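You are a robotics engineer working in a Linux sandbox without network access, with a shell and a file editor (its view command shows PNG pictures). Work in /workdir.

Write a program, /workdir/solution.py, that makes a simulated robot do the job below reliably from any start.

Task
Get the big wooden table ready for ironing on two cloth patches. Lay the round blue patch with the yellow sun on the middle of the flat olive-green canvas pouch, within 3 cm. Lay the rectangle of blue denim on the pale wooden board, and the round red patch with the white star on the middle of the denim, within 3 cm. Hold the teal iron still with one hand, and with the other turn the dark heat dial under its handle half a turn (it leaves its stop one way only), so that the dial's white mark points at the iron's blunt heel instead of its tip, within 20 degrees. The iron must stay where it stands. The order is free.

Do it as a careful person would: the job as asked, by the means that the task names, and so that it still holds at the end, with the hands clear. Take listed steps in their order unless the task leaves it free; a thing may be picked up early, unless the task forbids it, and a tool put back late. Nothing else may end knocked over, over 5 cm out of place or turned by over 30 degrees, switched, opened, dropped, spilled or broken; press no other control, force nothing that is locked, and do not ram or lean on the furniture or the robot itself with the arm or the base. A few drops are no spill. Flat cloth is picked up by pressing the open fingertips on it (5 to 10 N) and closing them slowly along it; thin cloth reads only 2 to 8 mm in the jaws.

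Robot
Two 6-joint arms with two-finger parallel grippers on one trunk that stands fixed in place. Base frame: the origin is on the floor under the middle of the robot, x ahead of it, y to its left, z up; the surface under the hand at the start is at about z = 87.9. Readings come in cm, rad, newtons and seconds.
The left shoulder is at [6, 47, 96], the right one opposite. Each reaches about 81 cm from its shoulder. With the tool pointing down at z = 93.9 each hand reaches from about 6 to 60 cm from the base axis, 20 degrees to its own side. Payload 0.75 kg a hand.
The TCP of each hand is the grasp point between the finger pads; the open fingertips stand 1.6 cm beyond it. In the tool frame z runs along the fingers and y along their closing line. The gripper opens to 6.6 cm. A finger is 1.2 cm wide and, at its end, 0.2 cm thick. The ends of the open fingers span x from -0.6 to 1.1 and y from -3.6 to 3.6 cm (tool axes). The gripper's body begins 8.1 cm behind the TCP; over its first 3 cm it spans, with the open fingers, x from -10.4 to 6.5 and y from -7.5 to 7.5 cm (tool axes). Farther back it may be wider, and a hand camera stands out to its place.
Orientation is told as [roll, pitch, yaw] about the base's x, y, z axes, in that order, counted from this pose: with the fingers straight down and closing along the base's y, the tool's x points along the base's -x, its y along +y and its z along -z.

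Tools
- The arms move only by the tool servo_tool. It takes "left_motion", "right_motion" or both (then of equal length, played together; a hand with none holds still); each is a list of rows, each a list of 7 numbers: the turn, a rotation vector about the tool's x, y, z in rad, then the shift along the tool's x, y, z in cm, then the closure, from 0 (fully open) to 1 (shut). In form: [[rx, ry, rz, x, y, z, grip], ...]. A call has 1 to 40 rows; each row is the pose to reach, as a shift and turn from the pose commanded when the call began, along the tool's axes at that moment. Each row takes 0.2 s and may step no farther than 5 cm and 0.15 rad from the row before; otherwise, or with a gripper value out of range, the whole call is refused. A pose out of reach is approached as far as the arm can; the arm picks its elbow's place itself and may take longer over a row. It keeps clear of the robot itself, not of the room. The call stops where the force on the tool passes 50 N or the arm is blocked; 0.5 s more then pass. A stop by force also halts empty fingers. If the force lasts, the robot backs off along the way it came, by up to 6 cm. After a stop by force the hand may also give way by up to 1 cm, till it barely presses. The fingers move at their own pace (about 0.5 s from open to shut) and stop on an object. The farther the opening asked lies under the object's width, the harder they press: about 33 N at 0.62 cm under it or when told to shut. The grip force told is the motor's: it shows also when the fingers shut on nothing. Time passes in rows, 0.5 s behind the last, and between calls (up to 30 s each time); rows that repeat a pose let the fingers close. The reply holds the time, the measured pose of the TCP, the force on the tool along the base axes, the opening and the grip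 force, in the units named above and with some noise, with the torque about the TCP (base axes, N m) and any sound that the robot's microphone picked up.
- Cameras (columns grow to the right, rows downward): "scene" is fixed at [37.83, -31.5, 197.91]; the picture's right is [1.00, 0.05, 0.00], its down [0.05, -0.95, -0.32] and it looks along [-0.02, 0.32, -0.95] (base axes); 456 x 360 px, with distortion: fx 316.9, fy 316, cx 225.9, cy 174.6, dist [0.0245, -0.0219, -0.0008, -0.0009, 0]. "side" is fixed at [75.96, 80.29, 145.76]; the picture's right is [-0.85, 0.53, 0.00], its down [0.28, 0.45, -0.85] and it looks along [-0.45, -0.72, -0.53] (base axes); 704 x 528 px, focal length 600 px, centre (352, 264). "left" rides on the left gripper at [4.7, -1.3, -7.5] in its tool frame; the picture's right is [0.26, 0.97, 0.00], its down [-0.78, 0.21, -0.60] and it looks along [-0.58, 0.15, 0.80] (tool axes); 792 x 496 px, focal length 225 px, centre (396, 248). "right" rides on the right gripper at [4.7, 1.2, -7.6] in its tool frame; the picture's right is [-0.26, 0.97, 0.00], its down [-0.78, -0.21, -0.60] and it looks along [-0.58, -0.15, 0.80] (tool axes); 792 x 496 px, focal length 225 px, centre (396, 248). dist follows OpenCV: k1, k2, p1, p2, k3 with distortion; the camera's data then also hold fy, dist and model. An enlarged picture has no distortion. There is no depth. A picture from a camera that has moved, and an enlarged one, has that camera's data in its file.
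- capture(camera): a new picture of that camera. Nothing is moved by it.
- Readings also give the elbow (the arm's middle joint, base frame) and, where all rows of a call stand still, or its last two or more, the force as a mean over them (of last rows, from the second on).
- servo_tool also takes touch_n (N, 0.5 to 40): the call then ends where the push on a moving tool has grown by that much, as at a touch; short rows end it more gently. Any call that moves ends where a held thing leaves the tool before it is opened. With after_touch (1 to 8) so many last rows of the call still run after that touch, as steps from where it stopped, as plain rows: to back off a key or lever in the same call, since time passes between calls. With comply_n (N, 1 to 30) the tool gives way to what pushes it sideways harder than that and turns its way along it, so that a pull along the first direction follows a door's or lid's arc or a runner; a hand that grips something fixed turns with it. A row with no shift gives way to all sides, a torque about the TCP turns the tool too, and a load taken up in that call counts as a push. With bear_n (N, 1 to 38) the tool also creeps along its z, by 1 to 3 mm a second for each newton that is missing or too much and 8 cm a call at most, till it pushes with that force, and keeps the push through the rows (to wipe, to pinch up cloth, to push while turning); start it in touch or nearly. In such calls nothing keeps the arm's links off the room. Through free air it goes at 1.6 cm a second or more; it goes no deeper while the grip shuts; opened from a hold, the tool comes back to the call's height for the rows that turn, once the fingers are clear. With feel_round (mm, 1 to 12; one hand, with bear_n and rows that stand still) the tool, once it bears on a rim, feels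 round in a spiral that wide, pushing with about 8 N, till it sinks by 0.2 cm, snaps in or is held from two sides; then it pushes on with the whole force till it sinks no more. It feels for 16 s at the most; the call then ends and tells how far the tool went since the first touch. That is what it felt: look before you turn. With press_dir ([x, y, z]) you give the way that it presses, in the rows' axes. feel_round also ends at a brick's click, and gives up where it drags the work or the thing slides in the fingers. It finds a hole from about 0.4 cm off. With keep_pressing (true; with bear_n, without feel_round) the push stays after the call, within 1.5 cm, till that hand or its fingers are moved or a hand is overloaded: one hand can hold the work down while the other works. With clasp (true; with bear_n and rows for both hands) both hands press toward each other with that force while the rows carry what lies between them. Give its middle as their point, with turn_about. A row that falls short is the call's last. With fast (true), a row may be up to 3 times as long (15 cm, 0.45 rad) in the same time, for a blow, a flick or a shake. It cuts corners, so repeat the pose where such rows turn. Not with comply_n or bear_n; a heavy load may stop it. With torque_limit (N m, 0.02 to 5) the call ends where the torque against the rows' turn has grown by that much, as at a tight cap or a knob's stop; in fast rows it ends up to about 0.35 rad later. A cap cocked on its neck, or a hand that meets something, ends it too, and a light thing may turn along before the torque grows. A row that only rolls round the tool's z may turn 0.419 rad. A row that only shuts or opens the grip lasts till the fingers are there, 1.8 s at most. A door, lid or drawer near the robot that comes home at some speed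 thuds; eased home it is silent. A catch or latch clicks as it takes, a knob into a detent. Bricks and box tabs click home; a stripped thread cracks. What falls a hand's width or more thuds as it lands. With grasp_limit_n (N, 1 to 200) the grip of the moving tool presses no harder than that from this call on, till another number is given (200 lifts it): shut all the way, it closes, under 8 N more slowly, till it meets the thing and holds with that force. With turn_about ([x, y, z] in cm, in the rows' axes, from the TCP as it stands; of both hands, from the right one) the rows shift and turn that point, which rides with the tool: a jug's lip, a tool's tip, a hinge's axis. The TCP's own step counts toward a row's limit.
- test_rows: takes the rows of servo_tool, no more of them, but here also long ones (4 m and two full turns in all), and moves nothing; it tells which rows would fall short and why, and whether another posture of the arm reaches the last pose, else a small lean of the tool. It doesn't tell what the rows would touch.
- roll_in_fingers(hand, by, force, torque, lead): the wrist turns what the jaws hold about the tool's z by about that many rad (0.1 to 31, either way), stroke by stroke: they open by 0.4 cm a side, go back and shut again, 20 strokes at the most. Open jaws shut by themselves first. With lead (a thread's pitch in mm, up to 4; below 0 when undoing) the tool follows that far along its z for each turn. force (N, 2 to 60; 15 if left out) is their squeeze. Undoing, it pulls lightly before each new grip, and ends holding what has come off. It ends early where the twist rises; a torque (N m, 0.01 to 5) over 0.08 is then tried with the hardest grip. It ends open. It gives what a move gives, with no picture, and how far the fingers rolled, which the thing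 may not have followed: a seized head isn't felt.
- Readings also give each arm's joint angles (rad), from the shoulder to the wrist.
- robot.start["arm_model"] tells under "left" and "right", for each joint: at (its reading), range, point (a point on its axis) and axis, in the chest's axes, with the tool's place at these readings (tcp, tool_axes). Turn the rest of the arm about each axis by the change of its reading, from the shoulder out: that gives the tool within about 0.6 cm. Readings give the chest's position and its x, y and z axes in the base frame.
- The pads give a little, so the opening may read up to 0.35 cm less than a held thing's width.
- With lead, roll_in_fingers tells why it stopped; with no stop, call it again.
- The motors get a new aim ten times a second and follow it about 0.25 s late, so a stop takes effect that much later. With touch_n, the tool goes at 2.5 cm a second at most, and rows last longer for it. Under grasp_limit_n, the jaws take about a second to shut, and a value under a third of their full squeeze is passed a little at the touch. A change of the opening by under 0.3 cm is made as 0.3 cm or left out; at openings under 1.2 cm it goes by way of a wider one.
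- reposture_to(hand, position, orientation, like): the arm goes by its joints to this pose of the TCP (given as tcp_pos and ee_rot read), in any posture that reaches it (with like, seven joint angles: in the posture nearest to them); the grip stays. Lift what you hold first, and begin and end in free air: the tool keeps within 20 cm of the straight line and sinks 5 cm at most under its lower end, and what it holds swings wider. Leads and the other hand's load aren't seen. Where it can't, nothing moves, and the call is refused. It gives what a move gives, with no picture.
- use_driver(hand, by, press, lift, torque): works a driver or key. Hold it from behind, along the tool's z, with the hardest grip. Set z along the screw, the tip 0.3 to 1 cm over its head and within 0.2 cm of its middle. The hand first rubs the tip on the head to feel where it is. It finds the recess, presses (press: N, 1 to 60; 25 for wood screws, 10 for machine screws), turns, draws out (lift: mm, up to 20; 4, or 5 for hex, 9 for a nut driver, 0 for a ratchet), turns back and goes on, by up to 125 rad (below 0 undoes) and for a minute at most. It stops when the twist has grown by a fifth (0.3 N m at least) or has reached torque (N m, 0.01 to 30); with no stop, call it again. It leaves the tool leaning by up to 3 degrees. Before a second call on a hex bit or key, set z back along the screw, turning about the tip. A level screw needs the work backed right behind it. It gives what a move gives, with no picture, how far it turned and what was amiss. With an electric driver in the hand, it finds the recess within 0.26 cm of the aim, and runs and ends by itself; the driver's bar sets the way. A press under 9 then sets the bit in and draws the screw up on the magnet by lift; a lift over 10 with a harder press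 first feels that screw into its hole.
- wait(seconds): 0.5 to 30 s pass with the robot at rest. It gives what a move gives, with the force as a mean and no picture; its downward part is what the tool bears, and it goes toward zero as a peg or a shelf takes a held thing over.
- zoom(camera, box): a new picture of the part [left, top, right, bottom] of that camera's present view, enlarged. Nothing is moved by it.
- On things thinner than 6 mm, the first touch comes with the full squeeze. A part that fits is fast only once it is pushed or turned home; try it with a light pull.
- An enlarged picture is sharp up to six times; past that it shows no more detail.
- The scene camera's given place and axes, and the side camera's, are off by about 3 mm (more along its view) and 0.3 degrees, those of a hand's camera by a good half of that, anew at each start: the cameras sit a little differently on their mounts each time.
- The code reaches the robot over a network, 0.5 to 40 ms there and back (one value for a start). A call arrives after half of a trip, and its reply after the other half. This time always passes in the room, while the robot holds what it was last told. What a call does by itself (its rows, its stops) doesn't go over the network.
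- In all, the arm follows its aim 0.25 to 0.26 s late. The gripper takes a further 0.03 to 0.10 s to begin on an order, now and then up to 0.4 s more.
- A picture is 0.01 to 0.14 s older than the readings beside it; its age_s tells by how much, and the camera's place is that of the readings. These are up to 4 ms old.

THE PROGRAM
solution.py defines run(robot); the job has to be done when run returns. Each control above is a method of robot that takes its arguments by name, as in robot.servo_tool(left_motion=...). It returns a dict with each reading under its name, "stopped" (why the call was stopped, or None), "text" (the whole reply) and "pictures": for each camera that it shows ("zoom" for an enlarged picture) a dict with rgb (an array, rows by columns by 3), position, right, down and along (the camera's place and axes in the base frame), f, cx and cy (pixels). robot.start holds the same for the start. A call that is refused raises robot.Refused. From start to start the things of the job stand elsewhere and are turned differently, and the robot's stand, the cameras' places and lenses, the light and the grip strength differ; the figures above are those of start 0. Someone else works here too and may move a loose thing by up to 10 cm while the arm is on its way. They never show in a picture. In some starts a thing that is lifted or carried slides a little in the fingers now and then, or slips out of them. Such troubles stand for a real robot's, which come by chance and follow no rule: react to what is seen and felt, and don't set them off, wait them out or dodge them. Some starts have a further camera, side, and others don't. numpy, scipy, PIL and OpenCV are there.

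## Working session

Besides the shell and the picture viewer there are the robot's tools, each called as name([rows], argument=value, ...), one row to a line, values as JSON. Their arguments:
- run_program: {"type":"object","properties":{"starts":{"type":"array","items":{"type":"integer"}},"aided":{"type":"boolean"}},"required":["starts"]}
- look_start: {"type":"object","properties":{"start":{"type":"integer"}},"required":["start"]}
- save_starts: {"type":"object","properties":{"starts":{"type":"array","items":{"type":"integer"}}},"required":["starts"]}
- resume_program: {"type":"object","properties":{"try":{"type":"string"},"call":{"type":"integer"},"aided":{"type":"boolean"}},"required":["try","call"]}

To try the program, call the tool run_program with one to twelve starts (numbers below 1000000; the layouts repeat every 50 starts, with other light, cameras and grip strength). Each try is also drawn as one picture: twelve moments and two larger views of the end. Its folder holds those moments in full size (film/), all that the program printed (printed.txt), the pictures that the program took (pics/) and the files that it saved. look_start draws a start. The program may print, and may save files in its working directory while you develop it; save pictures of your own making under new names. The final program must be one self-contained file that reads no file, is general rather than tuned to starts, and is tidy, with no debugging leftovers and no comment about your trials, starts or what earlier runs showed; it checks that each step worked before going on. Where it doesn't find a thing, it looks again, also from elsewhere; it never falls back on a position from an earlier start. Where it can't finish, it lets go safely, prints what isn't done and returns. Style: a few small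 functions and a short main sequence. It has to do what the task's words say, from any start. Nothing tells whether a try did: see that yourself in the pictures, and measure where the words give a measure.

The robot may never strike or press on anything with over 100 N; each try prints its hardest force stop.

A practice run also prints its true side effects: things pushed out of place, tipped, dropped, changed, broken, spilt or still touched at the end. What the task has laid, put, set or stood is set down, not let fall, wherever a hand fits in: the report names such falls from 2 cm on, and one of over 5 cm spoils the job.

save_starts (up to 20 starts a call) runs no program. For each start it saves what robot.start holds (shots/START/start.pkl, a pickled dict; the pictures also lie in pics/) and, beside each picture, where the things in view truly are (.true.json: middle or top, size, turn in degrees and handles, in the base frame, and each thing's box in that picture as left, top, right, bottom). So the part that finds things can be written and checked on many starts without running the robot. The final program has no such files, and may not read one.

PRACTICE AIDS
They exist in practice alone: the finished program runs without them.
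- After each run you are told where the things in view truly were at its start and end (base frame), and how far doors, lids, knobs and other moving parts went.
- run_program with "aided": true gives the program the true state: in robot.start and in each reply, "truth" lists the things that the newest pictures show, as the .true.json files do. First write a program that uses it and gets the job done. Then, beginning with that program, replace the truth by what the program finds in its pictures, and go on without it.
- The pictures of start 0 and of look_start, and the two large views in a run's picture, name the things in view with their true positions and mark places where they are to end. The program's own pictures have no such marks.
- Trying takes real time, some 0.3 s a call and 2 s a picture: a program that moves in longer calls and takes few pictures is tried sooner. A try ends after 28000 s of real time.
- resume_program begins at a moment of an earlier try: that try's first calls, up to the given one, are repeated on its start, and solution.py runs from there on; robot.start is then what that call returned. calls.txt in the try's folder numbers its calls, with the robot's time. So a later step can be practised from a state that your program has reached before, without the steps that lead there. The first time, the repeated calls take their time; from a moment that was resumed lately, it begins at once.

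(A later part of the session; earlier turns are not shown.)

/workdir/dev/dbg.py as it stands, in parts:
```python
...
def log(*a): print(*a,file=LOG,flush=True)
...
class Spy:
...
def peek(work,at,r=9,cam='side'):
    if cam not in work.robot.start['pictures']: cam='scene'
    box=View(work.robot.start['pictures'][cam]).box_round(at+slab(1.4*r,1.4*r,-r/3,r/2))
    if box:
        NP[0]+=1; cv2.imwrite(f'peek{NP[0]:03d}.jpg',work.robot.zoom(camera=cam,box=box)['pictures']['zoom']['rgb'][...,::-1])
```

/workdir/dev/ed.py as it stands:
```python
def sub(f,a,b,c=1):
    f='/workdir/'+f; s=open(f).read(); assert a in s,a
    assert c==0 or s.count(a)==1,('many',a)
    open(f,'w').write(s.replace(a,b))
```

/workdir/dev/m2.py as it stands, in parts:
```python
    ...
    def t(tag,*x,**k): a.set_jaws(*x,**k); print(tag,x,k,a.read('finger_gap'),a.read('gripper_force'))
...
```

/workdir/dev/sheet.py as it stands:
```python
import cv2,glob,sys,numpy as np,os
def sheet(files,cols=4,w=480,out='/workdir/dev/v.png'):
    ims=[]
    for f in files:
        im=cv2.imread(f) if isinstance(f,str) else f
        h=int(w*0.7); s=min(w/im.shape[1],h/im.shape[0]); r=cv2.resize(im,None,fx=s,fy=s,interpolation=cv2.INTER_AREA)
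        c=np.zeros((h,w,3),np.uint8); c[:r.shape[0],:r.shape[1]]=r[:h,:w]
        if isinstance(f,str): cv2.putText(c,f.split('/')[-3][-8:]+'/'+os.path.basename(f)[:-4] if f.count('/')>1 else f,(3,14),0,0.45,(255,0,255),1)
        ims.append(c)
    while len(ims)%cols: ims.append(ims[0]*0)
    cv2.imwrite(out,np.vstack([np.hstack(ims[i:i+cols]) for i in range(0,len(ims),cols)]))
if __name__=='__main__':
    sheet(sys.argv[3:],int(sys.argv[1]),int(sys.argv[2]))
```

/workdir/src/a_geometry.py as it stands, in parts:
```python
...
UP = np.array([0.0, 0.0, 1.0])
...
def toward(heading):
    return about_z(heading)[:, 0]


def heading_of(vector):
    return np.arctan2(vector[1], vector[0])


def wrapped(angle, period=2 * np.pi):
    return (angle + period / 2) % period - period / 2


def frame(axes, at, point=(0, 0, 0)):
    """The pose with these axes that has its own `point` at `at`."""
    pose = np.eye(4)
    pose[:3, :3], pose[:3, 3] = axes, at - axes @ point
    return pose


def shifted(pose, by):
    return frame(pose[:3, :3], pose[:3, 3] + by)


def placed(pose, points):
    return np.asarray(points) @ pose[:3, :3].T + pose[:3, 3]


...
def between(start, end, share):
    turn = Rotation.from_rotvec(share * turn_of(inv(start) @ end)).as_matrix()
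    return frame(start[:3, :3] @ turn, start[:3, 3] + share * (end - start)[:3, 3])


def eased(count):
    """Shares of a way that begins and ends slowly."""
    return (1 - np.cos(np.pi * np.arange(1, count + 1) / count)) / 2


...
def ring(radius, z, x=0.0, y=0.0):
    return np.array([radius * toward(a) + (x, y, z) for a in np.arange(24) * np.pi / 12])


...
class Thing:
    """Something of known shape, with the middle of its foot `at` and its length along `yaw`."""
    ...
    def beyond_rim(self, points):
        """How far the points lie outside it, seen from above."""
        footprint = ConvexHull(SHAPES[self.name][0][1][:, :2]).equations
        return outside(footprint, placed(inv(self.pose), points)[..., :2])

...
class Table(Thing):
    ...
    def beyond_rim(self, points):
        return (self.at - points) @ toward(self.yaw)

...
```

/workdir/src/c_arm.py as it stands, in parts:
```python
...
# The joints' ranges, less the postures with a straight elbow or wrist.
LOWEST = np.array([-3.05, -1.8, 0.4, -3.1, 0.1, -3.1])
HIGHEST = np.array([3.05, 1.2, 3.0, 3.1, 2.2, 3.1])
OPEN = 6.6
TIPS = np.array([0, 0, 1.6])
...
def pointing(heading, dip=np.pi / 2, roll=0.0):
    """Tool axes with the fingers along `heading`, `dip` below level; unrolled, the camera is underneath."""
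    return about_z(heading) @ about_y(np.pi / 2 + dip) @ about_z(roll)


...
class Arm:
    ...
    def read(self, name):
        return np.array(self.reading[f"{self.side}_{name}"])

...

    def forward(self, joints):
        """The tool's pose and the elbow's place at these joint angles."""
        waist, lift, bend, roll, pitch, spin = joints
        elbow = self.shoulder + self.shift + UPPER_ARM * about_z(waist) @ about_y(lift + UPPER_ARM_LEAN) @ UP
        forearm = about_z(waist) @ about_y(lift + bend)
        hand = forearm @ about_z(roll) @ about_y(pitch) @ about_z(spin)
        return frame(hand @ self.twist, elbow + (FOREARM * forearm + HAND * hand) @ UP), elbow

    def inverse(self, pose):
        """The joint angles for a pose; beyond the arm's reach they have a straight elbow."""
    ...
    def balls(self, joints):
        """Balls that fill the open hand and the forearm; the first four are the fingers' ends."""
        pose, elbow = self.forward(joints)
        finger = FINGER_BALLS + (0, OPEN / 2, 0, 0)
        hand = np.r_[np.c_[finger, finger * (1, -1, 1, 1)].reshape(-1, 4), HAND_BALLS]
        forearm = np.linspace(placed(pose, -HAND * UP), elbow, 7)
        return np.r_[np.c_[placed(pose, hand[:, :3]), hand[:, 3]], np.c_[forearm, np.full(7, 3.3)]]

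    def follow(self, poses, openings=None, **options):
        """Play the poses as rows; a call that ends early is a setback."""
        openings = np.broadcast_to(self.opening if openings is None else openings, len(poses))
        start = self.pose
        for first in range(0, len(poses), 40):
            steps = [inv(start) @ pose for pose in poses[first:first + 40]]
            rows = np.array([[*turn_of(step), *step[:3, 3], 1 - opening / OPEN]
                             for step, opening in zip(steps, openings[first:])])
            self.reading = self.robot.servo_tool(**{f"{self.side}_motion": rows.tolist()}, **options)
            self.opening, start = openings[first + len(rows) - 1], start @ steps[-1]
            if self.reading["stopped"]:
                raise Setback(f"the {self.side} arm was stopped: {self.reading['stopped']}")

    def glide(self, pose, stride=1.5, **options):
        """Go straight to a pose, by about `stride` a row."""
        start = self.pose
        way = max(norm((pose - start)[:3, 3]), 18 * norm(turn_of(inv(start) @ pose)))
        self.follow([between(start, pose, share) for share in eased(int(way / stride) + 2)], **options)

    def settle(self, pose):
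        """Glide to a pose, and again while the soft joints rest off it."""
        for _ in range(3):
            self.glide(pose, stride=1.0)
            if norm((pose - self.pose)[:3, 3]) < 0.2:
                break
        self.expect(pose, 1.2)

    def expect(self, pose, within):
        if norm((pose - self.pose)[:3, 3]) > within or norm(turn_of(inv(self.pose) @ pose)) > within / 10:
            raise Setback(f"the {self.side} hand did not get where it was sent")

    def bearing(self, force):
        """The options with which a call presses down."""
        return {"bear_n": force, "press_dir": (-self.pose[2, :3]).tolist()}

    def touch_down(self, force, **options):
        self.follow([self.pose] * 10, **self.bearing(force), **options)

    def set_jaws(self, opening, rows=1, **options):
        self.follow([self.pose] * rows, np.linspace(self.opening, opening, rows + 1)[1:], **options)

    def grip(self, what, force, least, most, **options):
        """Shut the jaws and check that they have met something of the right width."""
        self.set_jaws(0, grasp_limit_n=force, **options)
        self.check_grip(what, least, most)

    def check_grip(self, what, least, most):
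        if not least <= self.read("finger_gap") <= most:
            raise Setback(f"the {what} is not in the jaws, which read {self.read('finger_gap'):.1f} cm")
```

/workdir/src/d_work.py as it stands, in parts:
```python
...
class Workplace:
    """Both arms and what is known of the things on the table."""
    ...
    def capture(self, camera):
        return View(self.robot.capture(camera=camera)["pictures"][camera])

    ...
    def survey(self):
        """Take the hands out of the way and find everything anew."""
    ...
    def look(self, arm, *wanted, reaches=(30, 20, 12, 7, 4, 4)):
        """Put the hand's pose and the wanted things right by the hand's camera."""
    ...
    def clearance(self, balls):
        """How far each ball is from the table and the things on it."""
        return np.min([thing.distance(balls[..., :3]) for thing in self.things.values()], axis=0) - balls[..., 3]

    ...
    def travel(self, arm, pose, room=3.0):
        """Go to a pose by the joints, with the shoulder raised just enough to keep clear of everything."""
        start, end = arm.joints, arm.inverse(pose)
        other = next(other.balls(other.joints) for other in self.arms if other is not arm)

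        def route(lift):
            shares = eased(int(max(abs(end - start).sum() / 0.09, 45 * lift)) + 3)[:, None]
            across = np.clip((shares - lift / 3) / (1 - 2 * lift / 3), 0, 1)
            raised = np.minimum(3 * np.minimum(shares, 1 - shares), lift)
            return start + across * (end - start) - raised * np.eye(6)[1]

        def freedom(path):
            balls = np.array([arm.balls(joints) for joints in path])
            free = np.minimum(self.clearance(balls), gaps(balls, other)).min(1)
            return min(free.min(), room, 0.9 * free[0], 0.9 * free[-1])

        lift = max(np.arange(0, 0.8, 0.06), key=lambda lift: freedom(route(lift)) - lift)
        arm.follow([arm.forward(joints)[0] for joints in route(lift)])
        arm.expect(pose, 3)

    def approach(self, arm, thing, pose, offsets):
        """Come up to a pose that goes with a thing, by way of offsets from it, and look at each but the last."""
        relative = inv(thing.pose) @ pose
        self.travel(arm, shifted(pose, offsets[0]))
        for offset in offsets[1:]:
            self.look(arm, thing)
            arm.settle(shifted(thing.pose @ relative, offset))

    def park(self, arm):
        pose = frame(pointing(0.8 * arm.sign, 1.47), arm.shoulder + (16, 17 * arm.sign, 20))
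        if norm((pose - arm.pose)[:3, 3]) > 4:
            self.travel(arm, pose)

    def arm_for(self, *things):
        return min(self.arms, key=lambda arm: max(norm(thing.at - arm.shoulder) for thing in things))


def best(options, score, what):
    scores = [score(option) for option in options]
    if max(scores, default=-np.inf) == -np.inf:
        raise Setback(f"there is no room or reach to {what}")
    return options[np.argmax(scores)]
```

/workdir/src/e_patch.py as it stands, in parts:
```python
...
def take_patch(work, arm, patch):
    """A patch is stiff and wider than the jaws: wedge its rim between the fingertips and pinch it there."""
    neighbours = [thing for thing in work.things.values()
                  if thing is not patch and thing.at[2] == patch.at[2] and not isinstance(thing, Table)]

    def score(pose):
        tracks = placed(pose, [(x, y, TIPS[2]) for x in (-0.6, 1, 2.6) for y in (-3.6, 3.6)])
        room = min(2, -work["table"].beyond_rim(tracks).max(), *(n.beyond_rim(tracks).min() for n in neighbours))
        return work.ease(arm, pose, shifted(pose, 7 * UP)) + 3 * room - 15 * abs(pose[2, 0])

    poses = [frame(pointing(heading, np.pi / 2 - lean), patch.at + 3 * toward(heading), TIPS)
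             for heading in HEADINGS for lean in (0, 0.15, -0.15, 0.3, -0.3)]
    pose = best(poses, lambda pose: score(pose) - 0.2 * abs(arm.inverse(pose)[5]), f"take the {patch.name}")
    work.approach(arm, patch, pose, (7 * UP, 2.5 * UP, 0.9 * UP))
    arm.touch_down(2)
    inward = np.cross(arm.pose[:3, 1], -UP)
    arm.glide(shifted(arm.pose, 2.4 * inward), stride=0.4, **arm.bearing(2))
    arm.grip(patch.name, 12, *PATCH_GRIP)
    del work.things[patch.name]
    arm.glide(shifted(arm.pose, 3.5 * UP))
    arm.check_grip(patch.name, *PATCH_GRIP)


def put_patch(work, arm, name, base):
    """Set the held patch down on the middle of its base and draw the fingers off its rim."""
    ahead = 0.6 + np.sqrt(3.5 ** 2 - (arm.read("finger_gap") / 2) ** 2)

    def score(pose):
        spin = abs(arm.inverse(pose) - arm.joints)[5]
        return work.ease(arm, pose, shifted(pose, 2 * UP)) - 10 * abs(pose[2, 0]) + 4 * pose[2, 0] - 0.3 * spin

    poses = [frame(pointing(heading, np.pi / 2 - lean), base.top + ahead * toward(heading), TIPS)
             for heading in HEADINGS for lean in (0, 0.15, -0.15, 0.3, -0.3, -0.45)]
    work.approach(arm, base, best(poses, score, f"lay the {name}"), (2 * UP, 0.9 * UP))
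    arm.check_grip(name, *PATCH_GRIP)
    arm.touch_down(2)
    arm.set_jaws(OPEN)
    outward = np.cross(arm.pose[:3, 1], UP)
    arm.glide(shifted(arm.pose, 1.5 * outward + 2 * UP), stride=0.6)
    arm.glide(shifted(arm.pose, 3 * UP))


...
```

```bash
cd /workdir && python3 - <<'E'
import sys; sys.path.insert(0,'dev')
from ed import sub
sub('src/c_arm.py','''LOWEST = np.array([-3.05, -1.8, 0.4, -3.1, 0.1, -3.1])
HIGHEST = np.array([3.05, 1.2, 3.0, 3.1, 2.2, 3.1])''','''LOWEST = np.array([-3.0, -1.8, 0.5, -3.0, 0.15, -3.0])
HIGHEST = np.array([3.0, 1.2, 2.95, 3.0, 2.15, 3.0])''')
sub('src/c_arm.py','''stopped: {self.reading['stopped']}")
''','''stopped: {self.reading['stopped']}")
            self.expect(start, 4)
''')
sub('src/c_arm.py','''    def check_grip(''','''    def release(self):
        """Open fully. Jaws that hold ignore a small change of the opening, so ease the squeeze first."""
        for force in (1, 200, 1):
            if self.opening == 0 or self.read("gripper_force") > 2:
                self.set_jaws(0, grasp_limit_n=force)
                self.set_jaws(OPEN)

    def check_grip(''')
sub('src/d_work.py','''        arm.expect(pose, 3)
''','')
sub('src/e_patch.py','arm.set_jaws(OPEN)','arm.release()')
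sub('src/e_patch.py','work.ease(arm, pose, shifted(pose, 2 * UP))','work.ease(arm, pose, shifted(pose, 6 * UP - 2 * pose[:3, 0]))')
sub('src/e_patch.py','2.5 * UP, 0.9 * UP','1.8 * UP, 0.5 * UP')
sub('src/e_patch.py','(2 * UP, 0.9 * UP)','(2 * UP, 0.5 * UP)')
E
cat > src/f_denim.py <<'E'
# ---------------------------------------------------------------- the denim

INSET = 1.7  # how far inside the table's edge the denim's middle stays while its end overhangs
DENIM_DIP = 0.6
LOWER_TIP = np.array([0, OPEN / 2, TIPS[2]])


def slide(work, arm, thing, goal, finger_offset):
    """Press the fingertips on a flat thing and draw it to the place and turn of `goal`."""
    thing.yaw = goal.yaw + wrapped(thing.yaw - goal.yaw, np.pi)
    back = thing.pose @ inv(goal.pose)

    def score(end):
        poses = [shifted(pose, height * UP) for pose in (end, back @ end) for height in (0, 7)]
        return work.ease(arm, *poses) - 10 * abs(end[2, 0]) - 0.5 * abs(arm.inverse(end)[5])

    ends = [frame(pointing(heading, np.pi / 2 - lean), goal.top + finger_offset, TIPS)
            for heading in HEADINGS for lean in (0, 0.15, 0.3)]
    start = back @ best(ends, score, f"slide the {thing.name}")
    arm.opening = 5.0
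    work.approach(arm, thing, start, (7 * UP, 2 * UP, 0.5 * UP))
    arm.touch_down(5)
    for _ in range(3):
        before = arm.pose
        arm.glide(goal.pose @ inv(thing.pose) @ before, stride=0.9, **arm.bearing(5))
        dragged = arm.pose @ inv(before) @ thing.pose
        thing.at[:2], thing.yaw = dragged[:2, 3], heading_of(dragged[:3, 0])
        work.look(arm, thing)
        if norm(thing.at - goal.at) < 0.4 and abs(wrapped(thing.yaw - goal.yaw)) < 0.15:
            break
    arm.glide(shifted(arm.pose, 6 * UP))


def scoop(heading, tip, dip=DENIM_DIP):
    """The pose with one finger above the other and the lower one's tip at `tip`."""
    return frame(pointing(heading, dip, -np.pi / 2), tip, LOWER_TIP)


def scoop_under(denim, table):
    """The scooping pose with the lower finger under the denim's overhanging end."""
    back = (0.9 - table.beyond_rim(denim.at)) / np.cos(denim.yaw - table.yaw)
    return scoop(denim.yaw, denim.at - back * toward(denim.yaw) - 2.6 * UP)


def slide_over_edge(work, arm, denim):
    table = work["table"]
    others = [thing for thing in work.things.values() if thing not in (denim, table)]
    nearest = denim.at + (INSET + table.beyond_rim(denim.at)) * toward(table.yaw)

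    def score(goal):
        rim = placed(goal.pose, ring(7, 0))
        room = min(1, *(thing.beyond_rim(rim).min() for thing in others))
        under = scoop_under(goal, table)
        ease = work.ease(arm, under, shifted(under, -8 * under[:3, 2]))
        return ease + 0.5 * room - 0.1 * norm(goal.at - nearest) - 2 * abs(goal.yaw - table.yaw)

    goals = [Thing(denim.name, nearest + along * toward(table.yaw + np.pi / 2), table.yaw - slant)
             for along in (0, 3, 6, 9, 12, 16) for slant in (0.3, 0.45, 0.6)]
    slide(work, arm, denim, best(goals, score, "slide the denim to the edge"), 1.2 * toward(table.yaw))


def take_denim(work, arm, denim):
    """The denim is stiff and wider than the jaws: take its overhanging end by its faces."""
    table = work["table"]
    for back in (8, 4, 0):
        under = scoop_under(denim, table)
        pose = shifted(under, -back * under[:3, 2])
        if back == 8:
            work.travel(arm, pose)
        else:
            arm.settle(pose)
        work.look(arm, denim, table)
        peek(work,denim.at)
    arm.settle(shifted(pose, 5 * UP + 0.7 * toward(denim.yaw)))
    peek(work,denim.at)
    arm.set_jaws(1.2, rows=8, grasp_limit_n=200)
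    arm.grip(denim.name, 200, 0, 1)
    peek(work,denim.at)
    del work.things[denim.name]
    arm.glide(shifted(arm.pose, 3.5 * UP + 2 * toward(table.yaw)))
    peek(work,denim.at); work.capture(arm.side)


def put_denim(work, arm, board):
    """Rest the far edge on the board, lower the near edge on the lower finger and draw that out."""
    def at(heading, back, height, dip=DENIM_DIP):
        return scoop(heading, board.top - back * toward(heading) + height * UP, dip)

    def score(heading):
        way = [between(arm.pose, at(heading, 3.3, 4), share) for share in eased(6)]
        return (work.ease(arm, *way, at(heading, 4, 0.5), at(heading, 8, 0.5, 1.0))
                - 2 * abs(wrapped(heading - board.yaw, np.pi / 2)))

    heading = best(board.yaw + np.radians(np.arange(0, 360, 7.5)), score, "lay the denim")
    arm.glide(at(heading, 3.3, 4))
    work.look(arm, board)
    arm.settle(at(heading, 3.3, 2.6))
    peek(work,board.top)
    arm.set_jaws(OPEN, rows=10)
    peek(work,board.top)
    arm.settle(at(heading, 4, 0.5))
    peek(work,board.top)
    arm.glide(at(heading, 8, 0.5, 1.0), stride=0.7)
    peek(work,board.top)
    arm.glide(shifted(arm.pose, 5 * UP))


def lay_denim(work):
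    denim, board = work["denim"], work["board"]
    arm = work.arm_for(denim, board)
    slide_over_edge(work, arm, denim)
    take_denim(work, arm, denim)
    put_denim(work, arm, board)


E
cat > dev/m1.py <<'E'
def run(robot):
    robot=Spy(robot); work=Workplace(robot)
    for k in range(3):
        try:
            work.survey()
            if norm((work['denim'].at-work['board'].at)[:2])<4: break
            lay_denim(work)
        except Setback as e:
            print(e); log('SETBACK',e)
            for a in work.arms: a.release()
E
dev/mk m1
```

```text
853 solution.py
```

run_program(starts=[0,2], aided=true)

```text
start 0: the program ran to its end; ended at 106 s after 53 calls; force stops 0; side effects: cuff is still touched; picture: runs/019_start0/film.png
truly, at the start (base frame, cm): iron-on patch middle [38.1, 28.9, 88.1], turned -131.0 degrees; stiff canvas pouch middle [48.2, 42.4, 88.9], turned -15.0 degrees; stiffened denim cuff middle [27.9, -36.7, 88.1], turned 171.0 degrees; sanded sign board middle [45.9, -24.2, 88.9], turned -96.0 degrees; sew-on patch middle [33.8, -7.6, 88.1], turned 72.0 degrees; iron middle [44.6, 13.6, 95.5], turned 172.0 degrees; iron heat dial middle [43.1, 13.8, 95.8], turned to 0.0 degrees (shut 0.0, open 270.0); yarn core middle [57.6, -47.5, 90.4], turned -96.0 degrees; thread cone middle [58.9, -54.7, 93.7], turned -146.0 degrees; yarn core middle [58.2, -41.5, 90.4], turned -96.0 degrees; yarn core middle [58.8, -35.6, 90.4], turned -96.0 degrees; thread cone middle [64.5, 10.1, 93.7], turned 108.0 degrees
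truly, at the end (base frame, cm): iron-on patch middle [38.1, 28.9, 88.1], turned -131.0 degrees; stiff canvas pouch middle [48.2, 42.4, 88.9], turned -15.0 degrees; stiffened denim cuff middle [26.4, -19.2, 88.1], turned -157.0 degrees; sanded sign board middle [45.9, -24.2, 88.9], turned -96.0 degrees; sew-on patch middle [33.8, -7.6, 88.1], turned 72.0 degrees; iron middle [44.6, 13.6, 95.5], turned 172.0 degrees; iron heat dial middle [43.1, 13.8, 95.8], turned to 0.0 degrees (shut 0.0, open 270.0); brass tag middle [58.7, -22.7, 88.4], turned -99.0 degrees; brass tag middle [59.2, -17.5, 88.4], turned -92.0 degrees; brass tag middle [59.8, -12.3, 88.4], turned -94.0 degrees; brass tag tray middle [61.6, -17.8, 88.7], turned -96.0 degrees; yarn core middle [58.8, -35.6, 90.4], turned -96.0 degrees; brass tag middle [63.5, -23.2, 88.4], turned -96.0 degrees; brass tag middle [64.0, -18.0, 88.4], turned -95.0 degrees; brass tag middle [64.5, -12.8, 88.4], turned -94.0 degrees; yarn core middle [58.2, -41.5, 90.4], turned -96.0 degrees
truly, parts that move: iron heat dial turns from 0 (shut) to 270 (open) degrees: 0 at the start, 0 to 0 on the way, 0 at the end
the denim is not where it was
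the denim is not where it was
the denim is not where it was

start 2: the program ran to its end; ended at 101 s after 49 calls; force stops 0; side effects: none; picture: runs/019_start2/film.png
truly, at the start (base frame, cm): iron-on patch middle [41.6, 31.9, 88.1], turned -103.0 degrees; stiff canvas pouch middle [55.0, 37.0, 89.0], turned 83.0 degrees; stiffened denim cuff middle [41.0, -28.5, 88.1], turned -21.0 degrees; sanded sign board middle [54.2, -22.7, 89.0], turned -90.0 degrees; sew-on patch middle [36.0, -6.6, 88.1], turned -68.0 degrees; iron middle [43.4, 16.9, 95.5], turned 177.0 degrees; iron heat dial middle [41.9, 16.9, 95.9], turned to 0.0 degrees (shut 0.0, open 270.0)
truly, at the end (base frame, cm): iron-on patch middle [41.6, 31.9, 88.1], turned -103.0 degrees; stiff canvas pouch middle [55.0, 37.0, 89.0], turned 83.0 degrees; stiffened denim cuff middle [33.4, -29.1, 88.1], turned -108.0 degrees; sanded sign board middle [54.3, -22.7, 89.0], turned -90.0 degrees; sew-on patch middle [36.0, -6.6, 88.1], turned -68.0 degrees; iron middle [43.4, 16.9, 95.5], turned 177.0 degrees; iron heat dial middle [41.9, 16.9, 95.9], turned to 0.0 degrees (shut 0.0, open 270.0); yarn core middle [70.7, -31.9, 90.5], turned -90.0 degrees; brass tag middle [69.3, -19.1, 88.5], turned -93.0 degrees; yarn core middle [70.7, -37.9, 90.5], turned -90.0 degrees; brass tag middle [69.2, -13.9, 88.5], turned -86.0 degrees; yarn core middle [70.8, -43.9, 90.5], turned -90.0 degrees; brass tag tray middle [71.6, -13.9, 88.7], turned -90.0 degrees; brass tag middle [69.2, -8.8, 88.5], turned -88.0 degrees; brass tag middle [74.1, -19.1, 88.5], turned -89.0 degrees; brass tag middle [74.0, -13.9, 88.5], turned -89.0 degrees
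truly, parts that move: iron heat dial turns from 0 (shut) to 270 (open) degrees: 0 at the start, 0 to 0 on the way, 0 at the end
the denim is not where it was
the right hand did not get where it was sent
the right hand did not get where it was sent
```

```bash
cd /workdir && cat > dev/lg <<'E'
#!/bin/bash
# lg RUN [from to]: log without scene fits and parking
grep -v -e "fit [0-9]* |" -e "park" /workdir/runs/$1/log.txt | sed -e 's/<[a-z_]*<[a-z_]* / /' -e 's/  */ /g' -e 's/, /,/g' -e 's/ tilt 0//' | cut -c1-${W:-210} | sed -n "${2:-1},${3:-999}p"
E
chmod +x dev/lg; dev/lg 019_start0 1 22; echo; dev/lg 019_start2 1 30; python3 dev/sheet.py 3 600 $(ls runs/019_start0/fit*.jpg | head -3) $(ls runs/019_start2/fit*.jpg | head -6)
```

```text
11 26.7 r travel 40 [15.6 22.4 17.4 0.2] [28.63,-38.55,97.45] F [0.4,-1.0,6.6] gap 4.99 0.0 
12 27.8 r travel 3 [0.3 0.1 0.2 0.2] [28.43,-38.27,97.28] F [1.3,-1.5,5.7] gap 4.99 0.0 
 fit 9 cam [-0.07 -0.43 0.33] [ 0.6 1.3 -0.2] | denim m1.00 s1.00 at [ 27.73 -37.51 88. ] -100 d0.8 true [27.9,-36.7,88.1] yaw 171.0 | table m0.70 s0.46 | board m0.89 s0.19
14 29.9 r glide 7 [ 0.1 -0.2 5.6 0.2] [28.19,-38.36,91.64] F [0.6,-0.9,6.6] gap 4.99 0.0 
 fit 10 cam [ 0.09 -0.14 -0.05] [ 0.6 -0.2 -0.2] | denim m1.00 s0.80 at [ 27.82 -37.39 88. ] -99 d0.2 true [27.9,-36.7,88.1] yaw 171.0 | table m0.58 s0.41
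16 31.2 r glide 3 [0.2 0.1 1.4 0.2] [28.17,-38.24,90.27] F [1.3,-0.2,6.8] gap 4.99 0.1 
17 33.7 r touch_down 10 [ 0. -0. 0. 0.2] [28.2,-38.29,89.84] F [0.8,0.4,7.9] gap 4.99 0.1 
18 39.9 r glide 28 [4.4 2.7 0. 0.2] [27.58,-33.65,89.81] F [-1.2,-12.8,10.7] gap 4.88 0.1 
 fit 11 cam [ 0.03 0.34 -0.27] [1.7 0. 0.1] | denim m0.06 s0.60 at [ 26.42 -34.37 88. ] -18 d0.5 true [26.2,-34.3,88.1] yaw -177.0 | table m0.38 s0.16 | iron m0.00 s0.02 | board m0.81 s0.86 | red patch m0.00 s0
SETBACK the denim is not where it was
28 60.6 r travel 40 [18. 23.2 17.4 0.2] [27.24,-35.5,96.58] F [0.6,-0.5,5.7] gap 4.99 0.0 
29 61.3 r travel 1 [0. 0. 0. 0.2] [27.23,-35.5,96.58] F [1.5,-0.5,6.4] gap 4.99 0.1 
 fit 19 cam [0. 0.39 0.18] [0.7 0.4 0.4] | denim m0.99 s0.85 at [ 25.98 -34.25 88. ] -87 d0.2 true [26.1,-34.1,88.1] yaw -177.0 | table m0.64 s0.52 | board m0.66 s0.30
31 63.4 r glide 6 [ 0.5 -0.1 4.9 0.2] [26.65,-35.57,91.63] F [1.7,-1.0,5.3] gap 4.99 0.2 
 fit 20 cam [-0.1 -0.02 -0.13] [ 0.1 -0.3 -0.4] | denim m0.99 s0.67 at [ 25.95 -34.2 88. ] -87 d0.1 true [26.1,-34.1,88.1] yaw -177.0 | table m0.63 s0.62 | board m0.78 s0.18
33 64.7 r glide 3 [0.1 0.2 1.4 0.2] [26.73,-35.37,90.21] F [1.0,0.8,6.0] gap 4.99 0.1 
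34 67.2 r touch_down 10 [0. 0. 0. 0.2] [26.76,-35.36,89.84] F [0.5,0.5,10.9] gap 4.99 0.1 
35 72.5 r glide 24 [ 2.1 9.9 -0. 0.2] [28.26,-25.97,89.88] F [-3.7,-15.6,10.9] gap 4.9 0.0 
 fit 21 cam [-0.07 -0.47 -0.09] [ 1.4 0.1 -0.2] | denim m0.03 s0.69 at [ 26.48 -26.47 88. ] -23 d0.5 true [25.4,-26.8,88.1] yaw -166.0 | table m0.00 s0.10 | iron m0.44 s0.07 | pouch m0.17 s0.31 | board m0.94 s0
SETBACK the denim is not where it was
45 93.4 r travel 40 [21.7 27.7 17. 0.2] [27.83,-30.07,96.5] F [0.3,-1.1,6.8] gap 4.99 0.1 
46 95.1 r travel 6 [1.5 1.1 0.7 0.2] [26.68,-28.72,95.75] F [1.1,-0.6,5.6] gap 4.99 0.1 

11 26.6 r travel 40 [12.8 37.7 17.1 0.2] [41.56,-30.02,98.17] F [2.7,0.9,7.3] gap 4.99 0.0 
12 28.3 r travel 6 [-2.2 -0.1 1. 0.2] [40.95,-27.9,96.95] F [-1.0,-1.2,4.0] gap 4.99 0.1 
 fit 9 cam [-0.68 1.39 0.53] [ 0.2 0.3 -1.9] | denim m0.89 s0.92 at [ 40.85 -28.36 88. ] 71 d0.4 true [41.0,-28.5,88.1] yaw -21.0 | table m0.63 s0.83 | iron m0.20 s0.48 | pouch m0.38 s0.37 | board m0.53 s0.44 |
14 30.4 r glide 7 [ 0.7 -0.2 5.6 0.2] [41.48,-28.47,91.48] F [3.1,2.2,7.1] gap 4.99 0.1 
 fit 10 cam [-0.35 -1.74 -0.57] [ 4.6 -1. -2.2] | denim m0.99 s0.55 at [ 40.79 -28.52 88. ] 69 d0.2 true [41.0,-28.5,88.1] yaw -21.0 | table m0.48 s0.84 | iron m0.58 s0.23 | pouch m0.00 s0.23 | board m0.90 s0.2
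16 31.6 r glide 3 [-0.7 -0.3 1.5 0.2] [41.19,-28.01,89.81] F [-13.5,-9.4,1.2] gap 5.01 0.3 
17 32.5 r glide 2 [-0.2 -0.4 -0.2 0.2] [41.41,-27.61,89.83] F [-13.7,-8.8,-0.6] gap 4.99 0.1 
18 33.5 r glide 2 [ 0. -0. -0.2 0.2] [41.4,-27.53,89.9] F [-13.4,-8.6,-2.9] gap 4.99 0.1 
19 36.0 r touch_down 10 [ 0. -0. -0. 0.2] [41.63,-27.4,89.79] F [-4.2,-3.4,8.3] gap 5.04 0.6 
20 42.9 r glide 32 [-1.2 6.6 -0. 0.2] [35.89,-29.53,89.81] F [9.5,4.9,10.4] gap 4.99 0.0 
 fit 11 cam [0.14 0.02 0.21] [ 5. 4.7 -0.9] | denim m0.97 s0.57 at [ 34.42 -28.95 88. ] -7 d0.5 true [34.9,-29.1,88.1] yaw -96.0 | table m0.56 s0.20 | board m0.83 s0.68
22 44.6 r glide 5 [ 1. 0.7 -0. 0.2] [34.81,-29.56,89.81] F [12.1,4.5,9.0] gap 4.99 0.1 
 fit 12 cam [ 0.13 -0.16 0.07] [ 0.4 1. -0. ] | denim m0.99 s0.44 at [ 33.3 -29.03 88. ] -17 d0.1 true [33.8,-29.0,88.1] yaw -107.0 | table m0.67 s0.27 | board m0.78 s0.76
24 46.6 r glide 6 [-0. 0. -6. 0.2] [33.97,-29.38,94.19] F [-0.5,-1.5,-9.9] gap 4.99 0.2 
25 54.2 r travel 35 [6.9 4.8 1.2 0.2] [26.08,-27.63,94.38] F [1.7,-0.2,4.2] gap 4.99 0.1 
 fit 13 cam [-0.89 -1.29 -0.98] [-2.8 1.8 -2. ] | denim m0.96 s0.48 at [ 32.95 -29.28 88. ] -17 d0.4 true [33.1,-29.1,88.1] yaw -107.0 | table m0.63 s0.52 at [31.43 -0. 88. ] 0 d0.0 true - | iron m0.72 s0.45 | 
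28 56.1 r glide 6 [-1.9 -0.7 4. 0.2] [29.9,-27.14,92.49] F [-4.4,-11.0,3.1] gap 4.99 0.1 
29 57.0 r glide 2 [-0.3 0. 0.1 0.2] [30.06,-26.74,92.41] F [-4.0,-10.7,2.3] gap 4.99 0.1 
 fit 15 cam [ 0.21 -0.14 -0.36] [ 0.1 -0.7 -0.5] | denim m0.43 s0.90 at [ 34.7 -29.71 88. ] -18 d1.8 true [33.4,-29.2,88.3] yaw -108.0 tilt 5 | table m0.52 s0.39 at [31.38 0. 88. ] 0 d0.1 true - | iron m0.77 s0
SETBACK the denim is not where it was
40 82.7 r travel 35 [18.3 29.6 21.8 0.2] [34.43,-30.38,94.45] F [1.9,0.4,6.0] gap 4.99 0.0 
SETBACK the right hand did not get where it was sent
49 101.0 r travel 34 [18.2 30.3 20.8 0.2] [34.51,-30.54,94.56] F [3.8,1.0,6.5] gap 4.99 0.1 
SETBACK the right hand did not get where it was sent
```

View /workdir/dev/v.png

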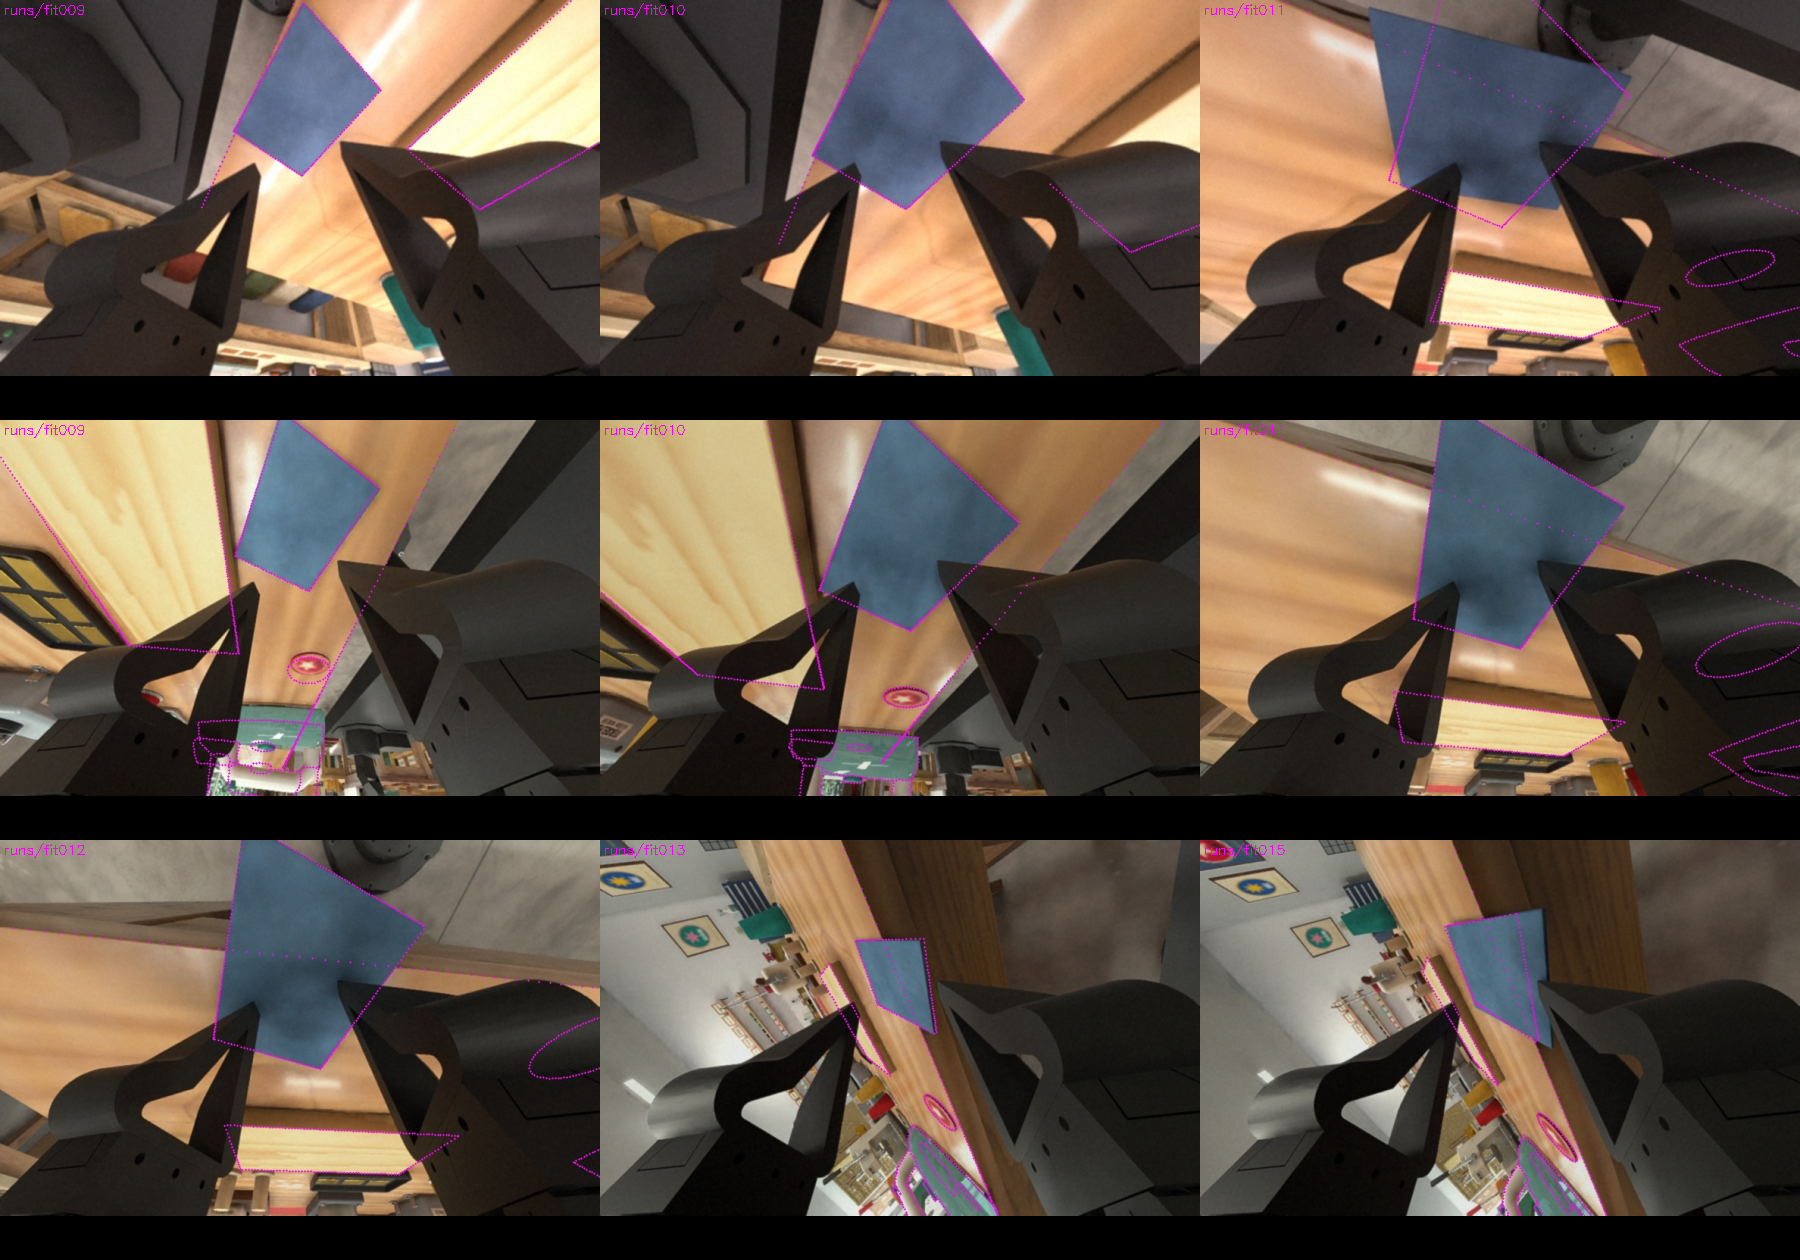

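```bash
cd /workdir && python3 - <<'E'
import sys; sys.path.insert(0,'dev')
from ed import sub
sub('src/c_arm.py','''        start = self.pose
        for first in range(0, len(poses), 40):
            steps = [inv(start) @ pose for pose in poses[first:first + 40]]''','''        start = self.pose
        for first in range(0, len(poses), 40):
            steps = [inv(self.as_read(start)) @ self.as_read(pose) for pose in poses[first:first + 40]]''')
sub('src/c_arm.py','start @ steps[-1]','poses[first + len(rows) - 1]')
sub('src/c_arm.py','''    def forward(''','''    def as_read(self, pose):
        return frame(pose[:3, :3] @ self.twist.T, pose[:3, 3] - self.shift)

    def forward(''')
E
cat > dev/m3.py <<'E'
import pickle
def run(robot):
    robot=Spy(robot); work=Workplace(robot); work.survey(); D=[]; rng=np.random.default_rng(int(work['iron'].at[0]*100))
    for arm in work.arms:
        names=('blue patch','pouch') if arm.sign>0 else ('denim','red patch','board'); P=[]
        for k in range(400):
            if len(P)<6: p=frame(pointing(rng.uniform(-3,3),np.pi/2-rng.uniform(0,.2)),work[names[len(P)%len(names)]].top+rng.normal(size=3)*[2,2,0]+9*UP)
            elif len(P)<9:
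                h=rng.uniform(-2,2); p=frame(pointing(h,.5,np.pi),placed(work['iron'].pose,(1.5,0,10))-7*toward(h))
            elif len(P)<10 and arm.sign<0: p=scoop(-.5,work['denim'].at+[-8,6,4])
            else: break
            if work.ease(arm,p)>2.5 and work.clearance(arm.balls(arm.inverse(p))).min()>1.5: P.append(p)
        for p in P:
            try: work.travel(arm,p)
            except Setback as e: print(e,arm.joints,arm.inverse(p))
            o=robot.capture(camera=arm.side); D.append((arm.side,{k:v for k,v in arm.reading.items() if k not in('pictures','truth')},o['pictures'][arm.side],list(TR.values())))
        work.park(arm)
    pickle.dump(({k:(t.at,t.yaw) for k,t in work.things.items()},D),open('d.pkl','wb'))
E
dev/mk m3
```

```text
864 solution.py
```

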